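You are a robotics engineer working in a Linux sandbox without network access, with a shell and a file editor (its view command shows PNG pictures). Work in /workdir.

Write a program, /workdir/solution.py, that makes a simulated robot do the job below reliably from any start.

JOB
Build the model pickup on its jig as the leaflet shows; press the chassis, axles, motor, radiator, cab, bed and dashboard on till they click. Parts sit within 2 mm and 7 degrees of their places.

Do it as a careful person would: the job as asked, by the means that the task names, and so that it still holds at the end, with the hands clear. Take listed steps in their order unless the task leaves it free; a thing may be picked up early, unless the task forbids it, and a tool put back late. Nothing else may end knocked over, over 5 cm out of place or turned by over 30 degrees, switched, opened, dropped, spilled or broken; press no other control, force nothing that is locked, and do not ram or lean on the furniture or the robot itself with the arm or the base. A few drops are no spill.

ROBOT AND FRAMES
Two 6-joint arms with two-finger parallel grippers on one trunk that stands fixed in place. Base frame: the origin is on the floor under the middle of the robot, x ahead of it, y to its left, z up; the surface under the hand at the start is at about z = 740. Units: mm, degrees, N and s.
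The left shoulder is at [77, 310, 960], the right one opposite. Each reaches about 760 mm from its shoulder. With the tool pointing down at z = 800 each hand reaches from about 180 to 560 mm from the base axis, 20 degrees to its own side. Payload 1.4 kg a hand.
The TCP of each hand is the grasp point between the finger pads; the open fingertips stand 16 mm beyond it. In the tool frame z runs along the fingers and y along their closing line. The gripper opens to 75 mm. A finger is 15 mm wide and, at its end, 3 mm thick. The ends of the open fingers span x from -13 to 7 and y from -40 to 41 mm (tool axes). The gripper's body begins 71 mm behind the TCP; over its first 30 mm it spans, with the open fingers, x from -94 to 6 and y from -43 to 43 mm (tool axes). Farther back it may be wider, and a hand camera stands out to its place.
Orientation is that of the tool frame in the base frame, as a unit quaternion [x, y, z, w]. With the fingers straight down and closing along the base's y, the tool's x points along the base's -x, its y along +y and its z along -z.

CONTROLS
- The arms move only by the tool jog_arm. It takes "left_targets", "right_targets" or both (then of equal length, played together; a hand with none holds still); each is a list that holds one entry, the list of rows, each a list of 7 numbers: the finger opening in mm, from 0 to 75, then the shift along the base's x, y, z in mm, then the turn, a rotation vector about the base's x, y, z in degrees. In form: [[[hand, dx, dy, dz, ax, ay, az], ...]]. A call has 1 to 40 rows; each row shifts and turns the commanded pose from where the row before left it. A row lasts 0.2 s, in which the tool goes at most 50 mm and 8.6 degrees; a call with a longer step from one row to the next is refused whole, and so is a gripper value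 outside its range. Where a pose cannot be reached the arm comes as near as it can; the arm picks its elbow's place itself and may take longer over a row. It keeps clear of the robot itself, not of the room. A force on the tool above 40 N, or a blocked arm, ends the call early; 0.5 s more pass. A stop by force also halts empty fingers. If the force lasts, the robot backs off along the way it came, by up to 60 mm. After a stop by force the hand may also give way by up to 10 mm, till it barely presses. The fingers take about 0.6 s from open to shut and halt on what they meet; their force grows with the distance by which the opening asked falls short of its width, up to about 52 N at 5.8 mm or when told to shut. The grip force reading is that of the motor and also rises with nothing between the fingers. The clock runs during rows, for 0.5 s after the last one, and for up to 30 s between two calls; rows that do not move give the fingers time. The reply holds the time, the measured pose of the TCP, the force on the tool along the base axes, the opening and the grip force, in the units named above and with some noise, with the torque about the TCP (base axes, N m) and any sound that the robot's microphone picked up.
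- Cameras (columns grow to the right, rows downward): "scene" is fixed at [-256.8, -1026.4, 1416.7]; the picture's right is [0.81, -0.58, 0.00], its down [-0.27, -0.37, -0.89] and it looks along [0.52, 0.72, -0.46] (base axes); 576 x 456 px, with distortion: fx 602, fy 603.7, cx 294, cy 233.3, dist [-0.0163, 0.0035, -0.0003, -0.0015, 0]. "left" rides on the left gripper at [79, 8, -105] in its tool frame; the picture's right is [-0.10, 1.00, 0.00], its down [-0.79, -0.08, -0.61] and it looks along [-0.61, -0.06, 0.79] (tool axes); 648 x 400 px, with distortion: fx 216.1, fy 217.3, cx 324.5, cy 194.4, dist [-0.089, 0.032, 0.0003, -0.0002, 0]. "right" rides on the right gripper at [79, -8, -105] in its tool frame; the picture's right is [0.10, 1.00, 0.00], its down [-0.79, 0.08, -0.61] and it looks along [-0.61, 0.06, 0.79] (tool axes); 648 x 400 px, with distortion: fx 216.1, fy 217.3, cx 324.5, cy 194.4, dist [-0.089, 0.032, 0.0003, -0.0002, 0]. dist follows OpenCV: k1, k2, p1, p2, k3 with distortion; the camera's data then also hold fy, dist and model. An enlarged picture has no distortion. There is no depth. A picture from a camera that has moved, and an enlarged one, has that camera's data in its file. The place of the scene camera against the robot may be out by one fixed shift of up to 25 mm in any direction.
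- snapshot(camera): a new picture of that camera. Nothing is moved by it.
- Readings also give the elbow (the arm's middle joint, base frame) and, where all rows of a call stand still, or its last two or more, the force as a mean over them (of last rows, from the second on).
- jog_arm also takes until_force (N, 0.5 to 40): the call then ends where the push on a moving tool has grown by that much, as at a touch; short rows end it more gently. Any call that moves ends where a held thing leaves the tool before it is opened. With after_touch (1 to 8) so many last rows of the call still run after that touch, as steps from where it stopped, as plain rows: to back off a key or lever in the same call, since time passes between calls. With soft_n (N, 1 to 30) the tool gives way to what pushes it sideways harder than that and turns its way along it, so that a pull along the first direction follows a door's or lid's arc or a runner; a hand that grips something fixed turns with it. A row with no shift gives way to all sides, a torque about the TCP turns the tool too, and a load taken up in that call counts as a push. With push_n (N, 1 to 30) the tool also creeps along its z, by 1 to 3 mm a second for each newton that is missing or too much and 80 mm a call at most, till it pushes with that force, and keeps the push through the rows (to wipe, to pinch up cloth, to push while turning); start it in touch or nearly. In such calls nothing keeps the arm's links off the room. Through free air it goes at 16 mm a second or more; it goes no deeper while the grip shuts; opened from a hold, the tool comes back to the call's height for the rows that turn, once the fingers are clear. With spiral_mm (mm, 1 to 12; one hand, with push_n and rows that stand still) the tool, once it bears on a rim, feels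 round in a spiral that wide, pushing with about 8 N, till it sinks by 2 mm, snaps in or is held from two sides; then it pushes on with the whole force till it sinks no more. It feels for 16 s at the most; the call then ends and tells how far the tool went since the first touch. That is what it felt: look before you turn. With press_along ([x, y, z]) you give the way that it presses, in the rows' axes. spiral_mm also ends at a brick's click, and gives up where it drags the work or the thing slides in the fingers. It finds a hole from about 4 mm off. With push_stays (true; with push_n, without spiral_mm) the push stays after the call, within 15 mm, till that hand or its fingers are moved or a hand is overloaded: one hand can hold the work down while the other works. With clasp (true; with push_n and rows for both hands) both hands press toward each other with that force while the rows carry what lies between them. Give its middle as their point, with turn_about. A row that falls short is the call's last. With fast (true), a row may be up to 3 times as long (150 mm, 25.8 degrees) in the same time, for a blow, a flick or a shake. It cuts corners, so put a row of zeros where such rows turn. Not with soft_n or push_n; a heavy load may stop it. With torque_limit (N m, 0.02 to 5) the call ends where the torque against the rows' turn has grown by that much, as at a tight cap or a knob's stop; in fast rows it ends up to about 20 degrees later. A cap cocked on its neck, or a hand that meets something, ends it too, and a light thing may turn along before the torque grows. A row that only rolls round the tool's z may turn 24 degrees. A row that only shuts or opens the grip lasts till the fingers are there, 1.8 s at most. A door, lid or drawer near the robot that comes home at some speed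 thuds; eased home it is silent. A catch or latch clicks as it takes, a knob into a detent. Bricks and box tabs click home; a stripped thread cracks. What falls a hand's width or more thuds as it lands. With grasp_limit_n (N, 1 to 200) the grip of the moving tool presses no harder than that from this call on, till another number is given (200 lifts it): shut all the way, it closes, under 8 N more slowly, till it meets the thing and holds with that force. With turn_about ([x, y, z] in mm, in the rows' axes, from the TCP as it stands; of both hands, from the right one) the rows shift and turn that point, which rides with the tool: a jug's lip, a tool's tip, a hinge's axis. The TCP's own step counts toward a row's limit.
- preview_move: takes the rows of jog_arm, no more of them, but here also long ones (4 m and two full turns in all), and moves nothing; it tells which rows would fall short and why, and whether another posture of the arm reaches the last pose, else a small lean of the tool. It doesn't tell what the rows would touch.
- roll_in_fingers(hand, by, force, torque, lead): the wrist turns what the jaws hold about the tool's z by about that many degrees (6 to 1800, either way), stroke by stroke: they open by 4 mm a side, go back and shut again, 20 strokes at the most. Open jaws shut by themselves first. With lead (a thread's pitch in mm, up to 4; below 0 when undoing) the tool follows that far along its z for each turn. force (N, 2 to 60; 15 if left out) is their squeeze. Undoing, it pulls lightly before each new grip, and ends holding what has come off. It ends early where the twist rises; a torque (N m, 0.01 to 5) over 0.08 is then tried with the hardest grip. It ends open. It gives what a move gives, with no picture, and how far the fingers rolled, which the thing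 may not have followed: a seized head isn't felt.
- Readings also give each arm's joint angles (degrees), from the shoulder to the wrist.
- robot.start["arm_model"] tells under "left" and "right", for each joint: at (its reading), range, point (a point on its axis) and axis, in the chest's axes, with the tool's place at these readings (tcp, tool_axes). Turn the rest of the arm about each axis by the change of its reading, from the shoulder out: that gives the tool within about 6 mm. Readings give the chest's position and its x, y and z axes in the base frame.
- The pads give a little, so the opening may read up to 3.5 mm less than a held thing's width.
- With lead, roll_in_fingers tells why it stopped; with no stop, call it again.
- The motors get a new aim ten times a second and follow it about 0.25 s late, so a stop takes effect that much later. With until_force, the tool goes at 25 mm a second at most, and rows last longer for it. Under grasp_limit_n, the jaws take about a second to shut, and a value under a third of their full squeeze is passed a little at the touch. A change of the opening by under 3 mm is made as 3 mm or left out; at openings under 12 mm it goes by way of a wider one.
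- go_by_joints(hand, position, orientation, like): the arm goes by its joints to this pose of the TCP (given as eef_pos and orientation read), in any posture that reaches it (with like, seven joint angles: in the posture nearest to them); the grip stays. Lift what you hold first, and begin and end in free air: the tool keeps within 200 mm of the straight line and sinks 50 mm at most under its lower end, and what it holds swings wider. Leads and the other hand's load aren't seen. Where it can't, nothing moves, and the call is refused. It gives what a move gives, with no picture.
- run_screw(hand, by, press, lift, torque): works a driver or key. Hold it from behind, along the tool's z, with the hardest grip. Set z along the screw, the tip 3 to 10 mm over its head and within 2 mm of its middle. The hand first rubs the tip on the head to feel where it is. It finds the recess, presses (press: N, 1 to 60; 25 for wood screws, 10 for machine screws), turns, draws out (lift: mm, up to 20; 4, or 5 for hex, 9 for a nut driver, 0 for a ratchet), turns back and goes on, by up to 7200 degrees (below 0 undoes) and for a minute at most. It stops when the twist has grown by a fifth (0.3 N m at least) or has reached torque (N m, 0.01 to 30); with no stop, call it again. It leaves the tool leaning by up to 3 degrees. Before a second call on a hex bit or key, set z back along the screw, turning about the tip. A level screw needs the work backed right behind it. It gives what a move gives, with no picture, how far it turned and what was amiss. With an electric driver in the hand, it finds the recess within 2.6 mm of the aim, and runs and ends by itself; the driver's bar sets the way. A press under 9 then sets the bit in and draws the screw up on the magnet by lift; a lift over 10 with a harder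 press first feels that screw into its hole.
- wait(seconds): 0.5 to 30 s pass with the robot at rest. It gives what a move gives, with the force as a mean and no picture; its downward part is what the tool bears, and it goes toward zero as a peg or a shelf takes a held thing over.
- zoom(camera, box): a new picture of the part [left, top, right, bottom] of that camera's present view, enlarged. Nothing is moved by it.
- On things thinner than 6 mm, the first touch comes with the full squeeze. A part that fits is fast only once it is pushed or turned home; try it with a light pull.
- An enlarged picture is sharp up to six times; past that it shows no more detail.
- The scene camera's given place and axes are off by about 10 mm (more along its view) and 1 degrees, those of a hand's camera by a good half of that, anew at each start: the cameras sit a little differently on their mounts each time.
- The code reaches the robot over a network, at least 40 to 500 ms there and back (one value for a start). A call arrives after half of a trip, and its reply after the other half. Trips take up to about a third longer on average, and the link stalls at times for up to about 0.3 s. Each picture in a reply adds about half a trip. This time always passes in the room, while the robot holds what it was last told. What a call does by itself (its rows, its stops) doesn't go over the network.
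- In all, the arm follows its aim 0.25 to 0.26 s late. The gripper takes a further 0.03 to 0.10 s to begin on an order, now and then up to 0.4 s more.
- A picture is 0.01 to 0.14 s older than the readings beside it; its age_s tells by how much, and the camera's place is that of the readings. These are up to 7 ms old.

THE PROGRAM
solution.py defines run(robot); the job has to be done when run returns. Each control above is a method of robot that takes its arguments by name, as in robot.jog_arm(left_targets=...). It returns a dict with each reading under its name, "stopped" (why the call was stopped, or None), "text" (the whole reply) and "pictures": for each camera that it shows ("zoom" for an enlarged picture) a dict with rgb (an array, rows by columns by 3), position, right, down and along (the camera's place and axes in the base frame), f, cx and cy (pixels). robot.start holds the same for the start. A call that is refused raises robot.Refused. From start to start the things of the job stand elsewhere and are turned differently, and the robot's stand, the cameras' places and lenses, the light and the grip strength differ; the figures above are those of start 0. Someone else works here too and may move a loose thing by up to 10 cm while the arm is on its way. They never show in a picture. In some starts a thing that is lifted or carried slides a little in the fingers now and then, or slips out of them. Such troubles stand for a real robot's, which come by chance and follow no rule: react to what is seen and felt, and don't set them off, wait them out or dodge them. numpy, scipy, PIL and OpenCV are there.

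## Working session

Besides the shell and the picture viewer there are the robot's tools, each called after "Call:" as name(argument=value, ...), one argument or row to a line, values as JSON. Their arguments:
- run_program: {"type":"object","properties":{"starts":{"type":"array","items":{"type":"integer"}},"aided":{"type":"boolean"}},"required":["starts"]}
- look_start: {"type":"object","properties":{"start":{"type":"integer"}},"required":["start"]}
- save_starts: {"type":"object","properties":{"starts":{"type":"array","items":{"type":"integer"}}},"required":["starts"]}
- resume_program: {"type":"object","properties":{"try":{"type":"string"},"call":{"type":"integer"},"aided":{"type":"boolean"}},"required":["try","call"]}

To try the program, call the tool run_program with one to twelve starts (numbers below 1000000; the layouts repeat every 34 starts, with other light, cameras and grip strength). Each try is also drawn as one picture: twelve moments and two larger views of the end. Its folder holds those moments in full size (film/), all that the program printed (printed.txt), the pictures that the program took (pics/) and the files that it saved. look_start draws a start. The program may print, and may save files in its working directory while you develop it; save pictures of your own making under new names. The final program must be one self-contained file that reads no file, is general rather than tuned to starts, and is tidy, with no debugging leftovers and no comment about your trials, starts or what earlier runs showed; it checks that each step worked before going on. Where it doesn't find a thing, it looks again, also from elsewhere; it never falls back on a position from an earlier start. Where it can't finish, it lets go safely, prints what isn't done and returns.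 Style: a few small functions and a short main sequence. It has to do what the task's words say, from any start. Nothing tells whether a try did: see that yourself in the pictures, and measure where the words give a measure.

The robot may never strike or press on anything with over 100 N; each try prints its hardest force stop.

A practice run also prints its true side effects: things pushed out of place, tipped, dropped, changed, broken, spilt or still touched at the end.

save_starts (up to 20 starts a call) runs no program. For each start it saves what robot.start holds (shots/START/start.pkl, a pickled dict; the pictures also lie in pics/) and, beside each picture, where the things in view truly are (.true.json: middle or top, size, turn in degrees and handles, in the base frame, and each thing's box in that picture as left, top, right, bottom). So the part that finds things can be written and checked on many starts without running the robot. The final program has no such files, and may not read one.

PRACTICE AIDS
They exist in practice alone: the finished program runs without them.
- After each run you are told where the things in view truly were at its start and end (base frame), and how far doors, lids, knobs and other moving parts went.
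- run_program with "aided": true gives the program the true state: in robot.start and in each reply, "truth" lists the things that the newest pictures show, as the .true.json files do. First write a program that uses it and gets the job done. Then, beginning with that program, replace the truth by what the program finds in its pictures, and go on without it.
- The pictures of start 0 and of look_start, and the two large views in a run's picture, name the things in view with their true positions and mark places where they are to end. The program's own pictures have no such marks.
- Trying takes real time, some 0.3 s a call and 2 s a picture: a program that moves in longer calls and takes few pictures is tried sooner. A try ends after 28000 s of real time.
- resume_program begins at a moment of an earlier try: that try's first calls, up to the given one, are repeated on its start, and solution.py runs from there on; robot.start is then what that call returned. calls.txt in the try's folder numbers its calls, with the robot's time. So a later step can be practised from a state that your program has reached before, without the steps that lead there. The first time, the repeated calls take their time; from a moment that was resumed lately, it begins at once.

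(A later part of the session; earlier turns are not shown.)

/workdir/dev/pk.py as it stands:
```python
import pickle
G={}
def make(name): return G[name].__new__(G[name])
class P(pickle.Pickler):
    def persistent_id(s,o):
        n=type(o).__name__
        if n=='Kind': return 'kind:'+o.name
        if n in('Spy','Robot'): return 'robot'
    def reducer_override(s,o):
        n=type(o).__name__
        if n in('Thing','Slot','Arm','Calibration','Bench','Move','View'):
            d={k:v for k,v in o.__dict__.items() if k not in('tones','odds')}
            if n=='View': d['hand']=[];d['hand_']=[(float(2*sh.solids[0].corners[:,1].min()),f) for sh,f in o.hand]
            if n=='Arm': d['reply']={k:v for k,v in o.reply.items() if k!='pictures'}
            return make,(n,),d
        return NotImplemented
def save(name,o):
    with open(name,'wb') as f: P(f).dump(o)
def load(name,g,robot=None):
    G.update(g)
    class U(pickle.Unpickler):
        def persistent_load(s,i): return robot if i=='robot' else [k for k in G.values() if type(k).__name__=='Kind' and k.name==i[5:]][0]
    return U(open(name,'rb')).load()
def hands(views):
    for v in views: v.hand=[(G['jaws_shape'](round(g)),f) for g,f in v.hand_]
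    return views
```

```bash
cd /workdir && wc -l src/*.py dev/h.py
```

```text
   127 src/01_geometry.py
   171 src/02_views.py
   184 src/03_shapes.py
   121 src/04_parts.py
   287 src/05_arm.py
   130 src/06_fitting.py
   110 src/07_kinds.py
   192 src/08_bench.py
   252 src/09_finding.py
    62 src/10_survey.py
   185 src/11_planning.py
   376 src/12_handling.py
   113 dev/h.py
  2310 total
```

```bash
cd /workdir && head -60 runs/031_start11/log.txt | cut -c1-260; ls runs/031_start11/o | head -50
```

```text
STEP 4 wheel call 409 clock 0 real 0
    fit 36 see_truck q0.83 [-0.3  0.1  0.   0.  -0.   0.1] at slot [-0.5  0.2] 
    fit 37 height_in q0.89 [-0.7  0.3  0.5  0.2  0.2 -0. ] 
STEP 5 wheel call 414 clock 499 real 3
  inspect 38 wheel True q0.79 [141.7 301.7  27.6] up1.00 [-4.8  0.7  0.6  0.1  0.8  0.6] 2 views 8s 
  plan wheel left w46.0 o[14, 14] 0/0>0/15 last m48,22 0.9s
    fit 39 pick q0.81 [ 0.1  0.1  0.1 -0.  -0.6  0.3] 
    creep pick 1 [-0.5 -0.1 -1. ] True
    fit 40 see_load q0.83 [-0.1  0.5  0.1  0.   0.1 -0. ] 
    picked 435 gap 44.8 held [-0.9  0.5 -1.9 -0.  -0.1  0. ]
    fit 41 see_load q0.86 [-0.2  0.1  0.1  0.   0.2 -0.1] 
    fit 42 see_truck q0.78 [-0.1 -0.   0.  -0.  -0.   0.3] at slot [ 0.3 -0.2] 
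    creep enter 4 [0.1 0.2 0.2] True
      peek 43 [-16.6  -0.9  -0.5] lead [-0.6  1.1 -1.7  0.   0.1 -0.2]
      peek 44 [-16.7  -0.7  -5.4] lead [-0.4  0.1 -1.2 -0.5  1.  -0. ]
      peek 45 [-19.2   1.4  -2.7] lead [ 0.   0.2 -1.1  0.6  0.2  0. ]
    push enter 454 F0:2.2/4(-1.2,-0.9) F1:1.4/-3(-1.0,-5.0) F0:-2.0/-2(1.2,-3.1)
    fit 46 see_load q0.86 [-0.2  0.1  0.1  0.   0.2 -0.1] 
    fit 47 see_truck q0.75 [ 0.  -0.1  0.  -0.  -0.   0.3] at slot [ 0.4 -0.3] 
    creep enter 5 [ 0.1 -0.   0.1] True
      peek 48 [-16.7   0.1  -0.5] lead [-0.4  0.6 -0.6 -1.   0.2 -0.1]
      peek 49 [-16.8   0.4  -4.3] lead [-0.3 -0.2 -0.2 -1.5  0.8 -0.2]
      peek 50 [-17.8   1.4  -2.1] lead [ 0.1 -0.2 -0.1 -0.1  0.4  0.2]
    push enter 474 F0:1.9/4(0.2,-0.7) F1:1.9/-4(0.5,-3.9) F0:-0.9/-4(1.4,-2.0)
    fit 51 see_load q0.87 [ 0. -0. -0.  0.  0. -0.] 
    fit 52 see_truck q0.76 [-0.1  0.   0.  -0.  -0.   0.3] at slot [ 0.3 -0.2] 
    creep enter 2 [-0.  -0.1 -0.2] True
      peek 53 [-15.5   0.4   0.5] lead [-0.5  0.7 -0.7 -1.   0.2 -0.3]
      peek 54 [-15.3   0.2   0.5] lead [-0.4  0.   0.2 -2.3  1.1  0.1]
      peek 55 [-16.5   0.6  -0.2] lead [ 0.   0.  -0.2 -0.1  0.6  0.2]
    push enter 491 F0:3.6/4(0.5,0.6) F1:2.7/-2(0.4,0.6) F0:0.7/8(0.6,-0.2)
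    fit 56 see_load q0.87 [ 0. -0. -0.  0.  0. -0.] 
    fit 57 see_truck q0.77 [-0.1  0.   0.  -0.  -0.   0.3] at slot [ 0.3 -0.2] 
    creep enter 4 [-0.2 -0.  -0.3] True
      peek 58 [-16.7  -0.9  -1.5] lead [-0.6  0.7 -1.  -0.4  0.4 -0.1]
      peek 59 [-16.7   0.1  -6. ] lead [-0.5 -0.4 -0.1 -1.4  1.  -0.1]
      peek 60 [-17.4   0.8  -2.7] lead [-0.  -0.6  0.6 -0.5  0.2  0.2]
    push enter 510 F0:2.4/4(-0.8,-1.3) F1:1.6/-2(0.1,-5.5) F0:0.5/-4(0.7,-2.4)
    fit 61 see_load q0.87 [ 0.  -0.  -0.1  0.  -0.  -0. ] 
    creep set_down 1 [ 0.7 -1.  12.1] False
  MISHAP 518 it does not go onto its pegs ['carry', 'mount']
  inspect 62 wheel False q0.79 [143.1 301.1  23.1] up1.00 [0. 0. 0. 0. 0. 0.] 2 views 7s 
  stock 64 look_around 16s missing [] clutter 6818 wheel q50 (116,299) up0.01
  inspect 64 wheel False q0.50 [116.6 299.9  10.3] up0.01 [0. 0. 0. 0. 0. 0.] 2 views 7s 
  stock 66 look_around 18s missing [] clutter 6818 wheel q53 (115,300) up0.01
  inspect 66 wheel False q0.53 [115.7 300.   10.4] up0.01 [0. 0. 0. 0. 0. 0.] 2 views 7s 
  stock 68 look_around 18s missing [] clutter 6818 wheel q45 (117,299) up-0.01
  inspect 68 wheel False q0.45 [117.5 299.4   9. ] up-0.01 [0. 0. 0. 0. 0. 0.] 2 views 6s 
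  stock 70 look_around 17s missing [] clutter 6818 wheel q58 (116,298) up-0.00
  inspect 70 wheel False q0.58 [116.6 299.   10.5] up-0.00 [0. 0. 0. 0. 0. 0.] 2 views 8s 
  stock 72 look_around 18s missing [] clutter 6818 wheel q47 (119,301) up0.01
  MISHAP 753 no wheel is to be seen ['locate']
  inspect 72 wheel False q0.48 [119.3 301.4  11. ] up0.01 [0. 0. 0. 0. 0. 0.] 2 views 6s UNSURE
  stock 74 look_around 17s missing [] clutter 6818 wheel q56 (116,299) up0.04
  inspect 74 wheel False q0.56 [116.5 299.4   9.6] up0.04 [0. 0. 0. 0. 0. 0.] 2 views 6s 
  stock 76 look_around 19s missing [] clutter 6818 wheel q51 (116,300) up-0.00
  inspect 76 wheel False q0.52 [116.4 300.6  11.1] up-0.00 [0. 0. 0. 0. 0. 0.] 2 views 6s UNSURE
  stock 78 look_around 17s missing [] clutter 6818 wheel q57 (116,299) up0.05
  inspect 78 wheel False q0.57 [116.4 299.4   9.9] up0.05 [0. 0. 0. 0. 0. 0.] 2 views 8s 
  stock 80 look_around 18s missing [] clutter 6818 wheel q48 (119,301) up-0.00
036_see_truck_jig.pkl
036_see_truck_jig_0.jpg
037_height_in_wheel.pkl
037_height_in_wheel_0.jpg
038_inspect_wheel.pkl
038_inspect_wheel_0.jpg
038_inspect_wheel_1.jpg
039_pick_wheel.pkl
039_pick_wheel_0.jpg
040_see_load_wheel.pkl
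040_see_load_wheel_0.jpg
041_see_load_wheel.pkl
041_see_load_wheel_0.jpg
042_see_truck_jig.pkl
042_see_truck_jig_0.jpg
043_peek.pkl
043_peek_0.jpg
044_peek.pkl
044_peek_0.jpg
045_peek.pkl
045_peek_0.jpg
046_see_load_wheel.pkl
046_see_load_wheel_0.jpg
047_see_truck_jig.pkl
047_see_truck_jig_0.jpg
048_peek.pkl
048_peek_0.jpg
049_peek.pkl
049_peek_0.jpg
050_peek.pkl
050_peek_0.jpg
051_see_load_wheel.pkl
051_see_load_wheel_0.jpg
052_see_truck_jig.pkl
052_see_truck_jig_0.jpg
053_peek.pkl
053_peek_0.jpg
054_peek.pkl
054_peek_0.jpg
055_peek.pkl
055_peek_0.jpg
056_see_load_wheel.pkl
056_see_load_wheel_0.jpg
057_see_truck_jig.pkl
057_see_truck_jig_0.jpg
058_peek.pkl
058_peek_0.jpg
059_peek.pkl
059_peek_0.jpg
060_peek.pkl
```

```bash
cd /workdir && cat src/12_handling.py
```

```text
# ---------------------------------------------------------------- looking closely

FAIR, POOR = 0.45, 0.4


def close_up(arm, view, shape, frame):
    """An enlarged picture of a shape, from where the view was just taken."""
    return arm.enlarge(view, view.pixels(apply(frame, shape.outline + 8 * unit(shape.outline - shape.middle))))


def look_closely(bench, thing, count):
    """Wide and enlarged pictures of a thing from so many sides, taken by the nearer arm if it can."""
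    wide, close = [], []
    for arm in sorted(bench.arms, key=lambda arm: norm(apply(arm.calibration.base, shoulder(arm.side)) - thing.middle)):
        for distance in (140, 200):
            tools = bench.vantages(arm, [thing.middle], distance + thing.kind.shape.radius) if len(wide) < count else ()
            for _ in range(count - len(wide) if len(tools) else 0):
                view = bench.go_and_look(arm, tools, thing.samples, wide, bench.around(thing))
                if view:
                    wide.append(view)
                    close.append(close_up(arm, view, thing.kind.shape, thing.pose))
    return wide + close


def inspect(bench, thing, count=2):
    """Makes sure how a thing lies, also if it has shifted a little; tells whether it is there."""
    kind = thing.kind
    others = [other for other in bench.things if other is not thing and (other.kind, kind) != (RACK, WHEEL)]
    for _ in range(3):
        views, middle, reach = look_closely(bench, thing, count), thing.middle[:2].round(), 50 + round(kind.shape.radius)
        space = Space(views, middle - reach, middle + reach)
        wanted = space.unexplained(others) & (norm(space.places - middle, axis=-1) < 40)
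        guesses = [thing.pose] + [guess for _, guess in space.guesses(kind, wanted, 3)]
        guesses += [stepped(kind.shape, guess, np.r_[0, 0, 0, 180 * Z]) for guess in guesses if kind is not WHEEL]
        found = [examine(kind, guess, views, bench.around(thing), count) for guess in guesses]
        best = max(found, key=lambda one: one.evidence - 99 * any(clash(one, other) for other in others))
        if best.quality < FAIR:
            return False
        shift, thing.pose, thing.quality = norm(best.middle - thing.middle), best.pose, best.quality
        if shift < 8:
            return True
    return False


def locate(bench, kind, near):
    """The thing of a kind, not yet built in, that lies nearest to a place. It has just been seen closely."""
    for _ in range(5):
        things = [thing for thing in bench.all_of(kind) if not thing.built_in]
        if not things:
            take_stock(bench)
            continue
        thing = min(things, key=lambda thing: norm(thing.middle - near))
        if inspect(bench, thing, 2 if thing.loose else 4):
            return thing
        bench.things.remove(thing)
        look_around(bench, thing.middle)
    raise Mishap(f"no {kind.name} is to be seen")


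def in_axes(frame, *sigmas):
    """A doubt given along a frame's axes, in those of the world."""
    axes = np.kron(np.eye(2), frame[:3, :3])
    return axes @ doubt(*sigmas) @ axes.T


def fit_here(bench, arm, view, thing, spread):
    """Fits a thing to an enlargement of the view just taken; gives its pose and the share of its edges found."""
    close = close_up(arm, view, thing.kind.shape, thing.pose)
    return fit(thing.kind.shape, thing.pose, [close], spread, bench.around(thing))[::2]


def see_load(bench, arm, view, sigmas, slip):
    """Finds the load in the fingers, with doubts along the tool's axes. Its pose there is taken over if it
    has changed by more than the slip, in mm or in two degrees."""
    load, shape = arm.load, arm.load.kind.shape
    load.pose = arm.tool @ arm.held
    views = [close_up(arm, view, shape, load.pose)]
    frame, _, support = fit(shape, load.pose, views, in_axes(arm.tool, *sigmas), bench.around(load))
    wider, _, wider_support = fit(shape, load.pose, views, in_axes(arm.tool, 4, 0.5, 4, 1, 10, 1), bench.around(load))
    if wider_support > support + 0.06:
        frame, support = wider, wider_support
    if support < POOR:
        raise Mishap("it has shifted in the fingers")
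    step = step_to(load.pose @ pose(shape.middle), frame @ pose(shape.middle))
    if max(norm(step[:3]), norm(step[3:]) / 2) > slip:
        arm.hold(load, inv(arm.tool) @ frame)


def fit_truck(bench, guess, views, reach):
    """Fits the jig with all that is on it, flat on the mat; gives its pose and the share of its edges found."""
    truck = bench.truck
    group = Group([(thing.kind.shape, inv(truck[0].pose) @ thing.pose) for thing in truck])
    return fit(group, guess, views, doubt(reach, reach, 0.05, 0.02, 0.02, reach / 2), bench.around(*truck))[::2]


def see_truck(bench, arm, view, slot):
    """Makes sure that the jig still stands where it stood, or follows it if it has slid a little."""
    close = arm.enlarge(view, view.pixels(apply(slot.place, 60 * np.array([X, Y, -X, -Y]))))
    frame, support = fit_truck(bench, slot.jig.pose, [close], 2)
    if support < POOR:
        bench.truck_lost = True
        raise Mishap("the jig has moved")
    if norm(step_to(slot.place, frame @ slot.on_jig)[:3]) > 0.7:
        bench.move_truck(frame)


def find_truck(bench):
    """Finds the jig anew, with the parts on it."""
    jig = bench.truck[0]
    low, high = jig.middle[:2].round() - 220, jig.middle[:2].round() + 220
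    views = look_over(bench, low, high, 3, ())
    space = Space(views, low, high)
    guesses = [jig.pose] + [guess @ flip for _, guess in space.guesses(JIG, space.seen, 3) for flip in TWO_WAYS]
    fits = [fit_truck(bench, guess, best_views(views, Thing(JIG, guess).samples, 4), 4) for guess in guesses]
    frame, support = max(fits, key=lambda found: np.nan_to_num(found[1]))
    if not support > FAIR:
        raise Mishap("the jig is not to be seen")
    bench.move_truck(frame)
    bench.move_truck(fit_truck(bench, jig.pose, look_closely(bench, jig, 4), 1)[0])
    bench.truck_lost = False


# ---------------------------------------------------------------- handling parts

SLIDING = 1.5, 0.2, 1.5, 0.3, 3, 0.3


def let_go(arm, opening):
    """Opens the fingers and draws them back."""
    if arm.load:
        arm.release()
    arm.grip(opening)
    arm.straight(arm.tool @ pose(-STAND_OFF * Z), stride=10)


def pick(bench, move):
    """Takes a part up."""
    arm, part = move.arm, move.part
    part.pose, arm.opening = move.source, move.openings[0]
    bench.travel(arm, part.pose @ move.grip @ pose(-STAND_OFF * Z))
    frame, support = fit_here(bench, arm, arm.look(), part, doubt(1, 1, 0.3, 0.5, 0.5, 1))
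    if support < POOR or norm(frame[:3, 3] - part.pose[:3, 3]) > 3:
        raise Mishap("it is no longer where it was")
    part.pose, tool = frame, frame @ move.grip
    try:
        arm.straight(tool @ pose(-5 * Z), stride=8, rest=2)
        if not arm.creep(tool, -tool[:3, 2], 1, 1.2):
            raise Mishap("the fingers met something")
        arm.grip(0)
        if abs(arm.gap - move.width + 1) > 3:
            raise Mishap("the fingers did not close on it as they should")
        arm.hold(part, moved(pose(), step_to(pose(), inv(arm.tool) @ tool) * (1, 0, 1, 0, 1, 0)) @ inv(move.grip))
        see_load(bench, arm, arm.look(), (0.4, 0.8, 0.4, 0.7, 0.7, 1), 0)
    except Mishap:
        let_go(arm, move.openings[0])
        raise
    arm.straight(moved(arm.tool, STAND_OFF * Z))


def set_down(bench, arm, tool, opening):
    """Leaves the load on the mat, with the tool in about a pose."""
    part = arm.load
    bench.travel(arm, moved(tool, 30 * Z))
    try:
        see_load(bench, arm, arm.look(), SLIDING, 1.5)
    except Mishap:
        tool = moved(tool, 5 * Z)
    else:
        tool = moved(tool, -min(room_below(part.kind.shape.outline, tool @ arm.held), room_below(hand_shape(opening).outline, tool) - 1) * Z)
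    arm.straight(moved(tool, 5 * Z), stride=8, rest=2)
    arm.creep(tool, Z, 2, 1.2)
    let_go(arm, opening)
    part.pose = settled(part.kind, part.pose)


def settled(kind, frame):
    """The pose in which a part comes to rest when it is let go in this one."""
    rests = np.array([rest for rest, _ in kind.rests])[:, None] @ kind.turns
    up = max(rests[..., 2, :3].reshape(-1, 3), key=lambda up: up @ frame[2, :3])
    frame = stepped(kind.shape, frame, np.r_[0, 0, 0, Rotation.align_vectors([Z], [frame[:3, :3] @ up])[0].as_rotvec(degrees=True)])
    return moved(frame, -room_below(kind.shape.outline, frame) * Z)


class Push:
    """A push against a slot's way, along the line through the tool's present pose."""

    def __init__(self, arm, slot, point):
        self.arm, self.slot, self.point = arm, slot, point
        self.start, self.lead, self.clicks, self.force = arm.tool, arm.lead, arm.clicks, 0

    @property
    def sunk(self):
        """How far the tool has come; the readings tell more by what the links bend."""
        return -step_to(self.start, self.arm.tool)[:3] @ self.slot.way - FLEX * self.force

    def aim(self, depth, force=0, stride=8):
        """Aims so that the tool, held up at a depth, pushes with a force."""
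        posture = self.arm.joints(moved(self.start, -(depth + FLEX * force) * self.slot.way)) + self.lead
        self.arm.through([self.arm.pushing(posture, -force * self.slot.way, self.point)], stride=stride)
        self.force = force
        self.slot.clicked |= self.slot.clicks and self.arm.clicks > self.clicks

    def press(self, forces, most):
        """Pushes with the forces in turn, till the part clicks or the tool has sunk by the most."""
        for force in forces:
            if not self.slot.clicked and norm(self.arm.force) < 35 and self.sunk < most:
                self.aim(self.sunk, force)

    def ease(self):
        self.lead = 0
        self.aim(self.sunk, stride=15)


def enter(arm, slot, target):
    """Brings the load from before its slot onto the pegs and presses it home; tells whether it went on."""
    def tool_at(height):
        return moved(target, height * slot.way) @ inv(arm.held)

    arm.straight(tool_at(slot.depth + 6), stride=5)
    arm.look()
    arm.creep(tool_at(slot.depth + 2), slot.way, 0.55, 2)
    push, height = Push(arm, slot, target[:3, 3]), step_to(tool_at(0), arm.tool)[:3] @ slot.way
    push.aim(height - slot.depth + 8, stride=3)
    push.press(slot.forces[:1], height - slot.depth + 5)
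    entered = height - push.sunk < slot.depth - 2.7
    if entered:
        if height - push.sunk > 4:
            push.aim(height + 2, stride=3)
        push.press(slot.forces[1:], height + 3)
    push.ease()
    if not entered:
        arm.straight(tool_at(slot.depth + 16), stride=8)
    return entered


def mount(bench, slot, move):
    """Puts the load into its slot."""
    arm, part, turned = move.arm, move.part, inv(slot.place) @ move.target
    bench.travel(arm, moved(move.target, (slot.depth + 16) * slot.way) @ inv(arm.held))
    for slip in (1.5, 0, 0, 0):
        view = arm.look()
        see_load(bench, arm, view, SLIDING, slip)
        see_truck(bench, arm, view, slot)
        slid = step_to(pose(), arm.held @ move.grip)
        if norm(slid[:3]) > 5 or norm(slid[3:]) > 10:
            raise Mishap("it has slid in the fingers")
        if enter(arm, slot, slot.place @ turned):
            let_go(arm, move.openings[1])
            slot.part, part.pose, part.built_in = part, slot.place @ turned, True
            return
    raise Mishap("it does not go onto its pegs")


def press_home(bench, slot):
    """Presses the part in a slot with the shut fingertips."""
    arm, tool = plan_press(bench, slot)
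    if abs(arm.tool[2, 3] - tool[2, 3]) < 60:
        bench.travel(arm, moved(arm.tool, 30 * Z))
    arm.opening = 0
    bench.travel(arm, moved(tool, 25 * slot.way))
    arm.look()
    arm.straight(moved(tool, 12 * slot.way), stride=8)
    arm.creep(moved(tool, 7 * slot.way), slot.way, 1.5, 2)
    push = Push(arm, slot, apply(slot.place, slot.spot))
    push.aim(9, stride=3)
    push.press(slot.forces, 12)
    push.ease()
    slot.presses += 1
    arm.straight(moved(tool, 25 * slot.way), stride=10)


def height_in(bench, slot):
    """How far the part in a slot stands proud. If it is out of the slot, it counts as loose again."""
    part, along = slot.part, abs(slot.way)
    spread = doubt(*(0.4 + 2 * along), 1.5, 1.5, 1.5)
    arm = min(bench.arms, key=lambda arm: norm(arm.tool[:3, 3] - part.middle))
    frame, support = part.pose, 0
    if norm(arm.tool[:3, 3] - part.middle) < 120:
        view = arm.look()
        see_truck(bench, arm, view, slot)
        frame, support = fit_here(bench, arm, view, part, spread)
    step = step_to(part.pose, frame)
    if not (support > FAIR and norm(step[:3]) < 1.3):
        views = look_closely(bench, part, 3)
        frame, _, support = fit(part.kind.shape, part.pose, views[len(views) // 2:], spread + doubt(1.5, 1.5, 1.5, 3, 3, 3), bench.around(part))
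        step = step_to(part.pose, frame)
    height = step[:3] @ slot.way
    tilt = norm(np.cross(step[3:], slot.way) if part.kind is WHEEL else step[3:])
    if support < POOR or height > slot.depth - 1.5 or norm(step[:3] - height * slot.way) > 2.5 or tilt > 10:
        slot.part, part.pose, part.built_in = None, frame, False
        raise Mishap("it is not in its place")
    return height


# ---------------------------------------------------------------- the job

def carry(bench, move, slot=None):
    """Makes a move, into the slot if one is given. If it fails, the part is put back."""
    arm = move.arm
    try:
        pick(bench, move)
        if slot:
            mount(bench, slot, move)
        else:
            set_down(bench, arm, move.target @ move.grip, move.openings[1])
    except Mishap:
        bench.failed_moves.append(move)
        if arm.load:
            set_down(bench, arm, move.source @ move.grip, move.openings[0])
        raise


def make_room(bench, part, slot):
    """Sets aside a loose part that stands in the way of another, or of its slot."""
    def distance(other):
        return min(room_from([other], thing.samples).min() for thing in (part, Thing(part.kind, slot.place)))

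    near = sorted((other for other in bench.things if other.loose and other is not part and distance(other) < 110), key=distance)
    near.sort(key=lambda other: plan(bench, part, slot.place @ part.kind.turns, slot.way, [other]) is None)
    for other in near:
        move = inspect(bench, other) and plan(bench, other, resting_poses(bench, other))
        if move:
            return carry(bench, move)
    raise Mishap("the fingers find no way to take it")


def advance(bench, slot):
    """Does the next thing that it takes to fill a slot; tells whether its part is home."""
    if bench.truck_lost:
        find_truck(bench)
    elif slot.part is None:
        part = locate(bench, slot.kind, slot.place[:3, 3])
        move = plan(bench, part, slot.place @ slot.kind.turns, slot.way)
        if move:
            carry(bench, move, slot if move.last else None)
        else:
            make_room(bench, part, slot)
    elif slot.clicked or height_in(bench, slot) < 1.4 and (not slot.clicks or slot.presses >= 3):
        return True
    else:
        press_home(bench, slot)
    return False


def fill(bench, slot):
    """Gets a part home in a slot, coping with what goes wrong on the way; tells whether it is."""
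    for _ in range(14):
        try:
            if advance(bench, slot):
                return True
        except Mishap as mishap:
            print(f"{slot.kind.name}: {mishap}")
    return False


def build(bench):
    """Builds the pickup; gives the slots that are not filled."""
    take_stock(bench, get_bearings(bench))
    slots = leaflet_steps(locate(bench, JIG, 0))
    for k, slot in enumerate(slots):
        if not fill(bench, slot):
            return slots[k:]
    return [slot for slot in slots if not fill(bench, slot)]


def run(robot):
    bench = Bench([Arm(robot, "right"), Arm(robot, "left")])
    try:
        undone = ", ".join(slot.kind.name for slot in build(bench))
        print(f"Not built in: {undone}." if undone else "The pickup is built.")
        for arm in bench.arms:
            bench.park(arm)
    except Mishap as mishap:
        print(f"The pickup is not built: {mishap}.")
```

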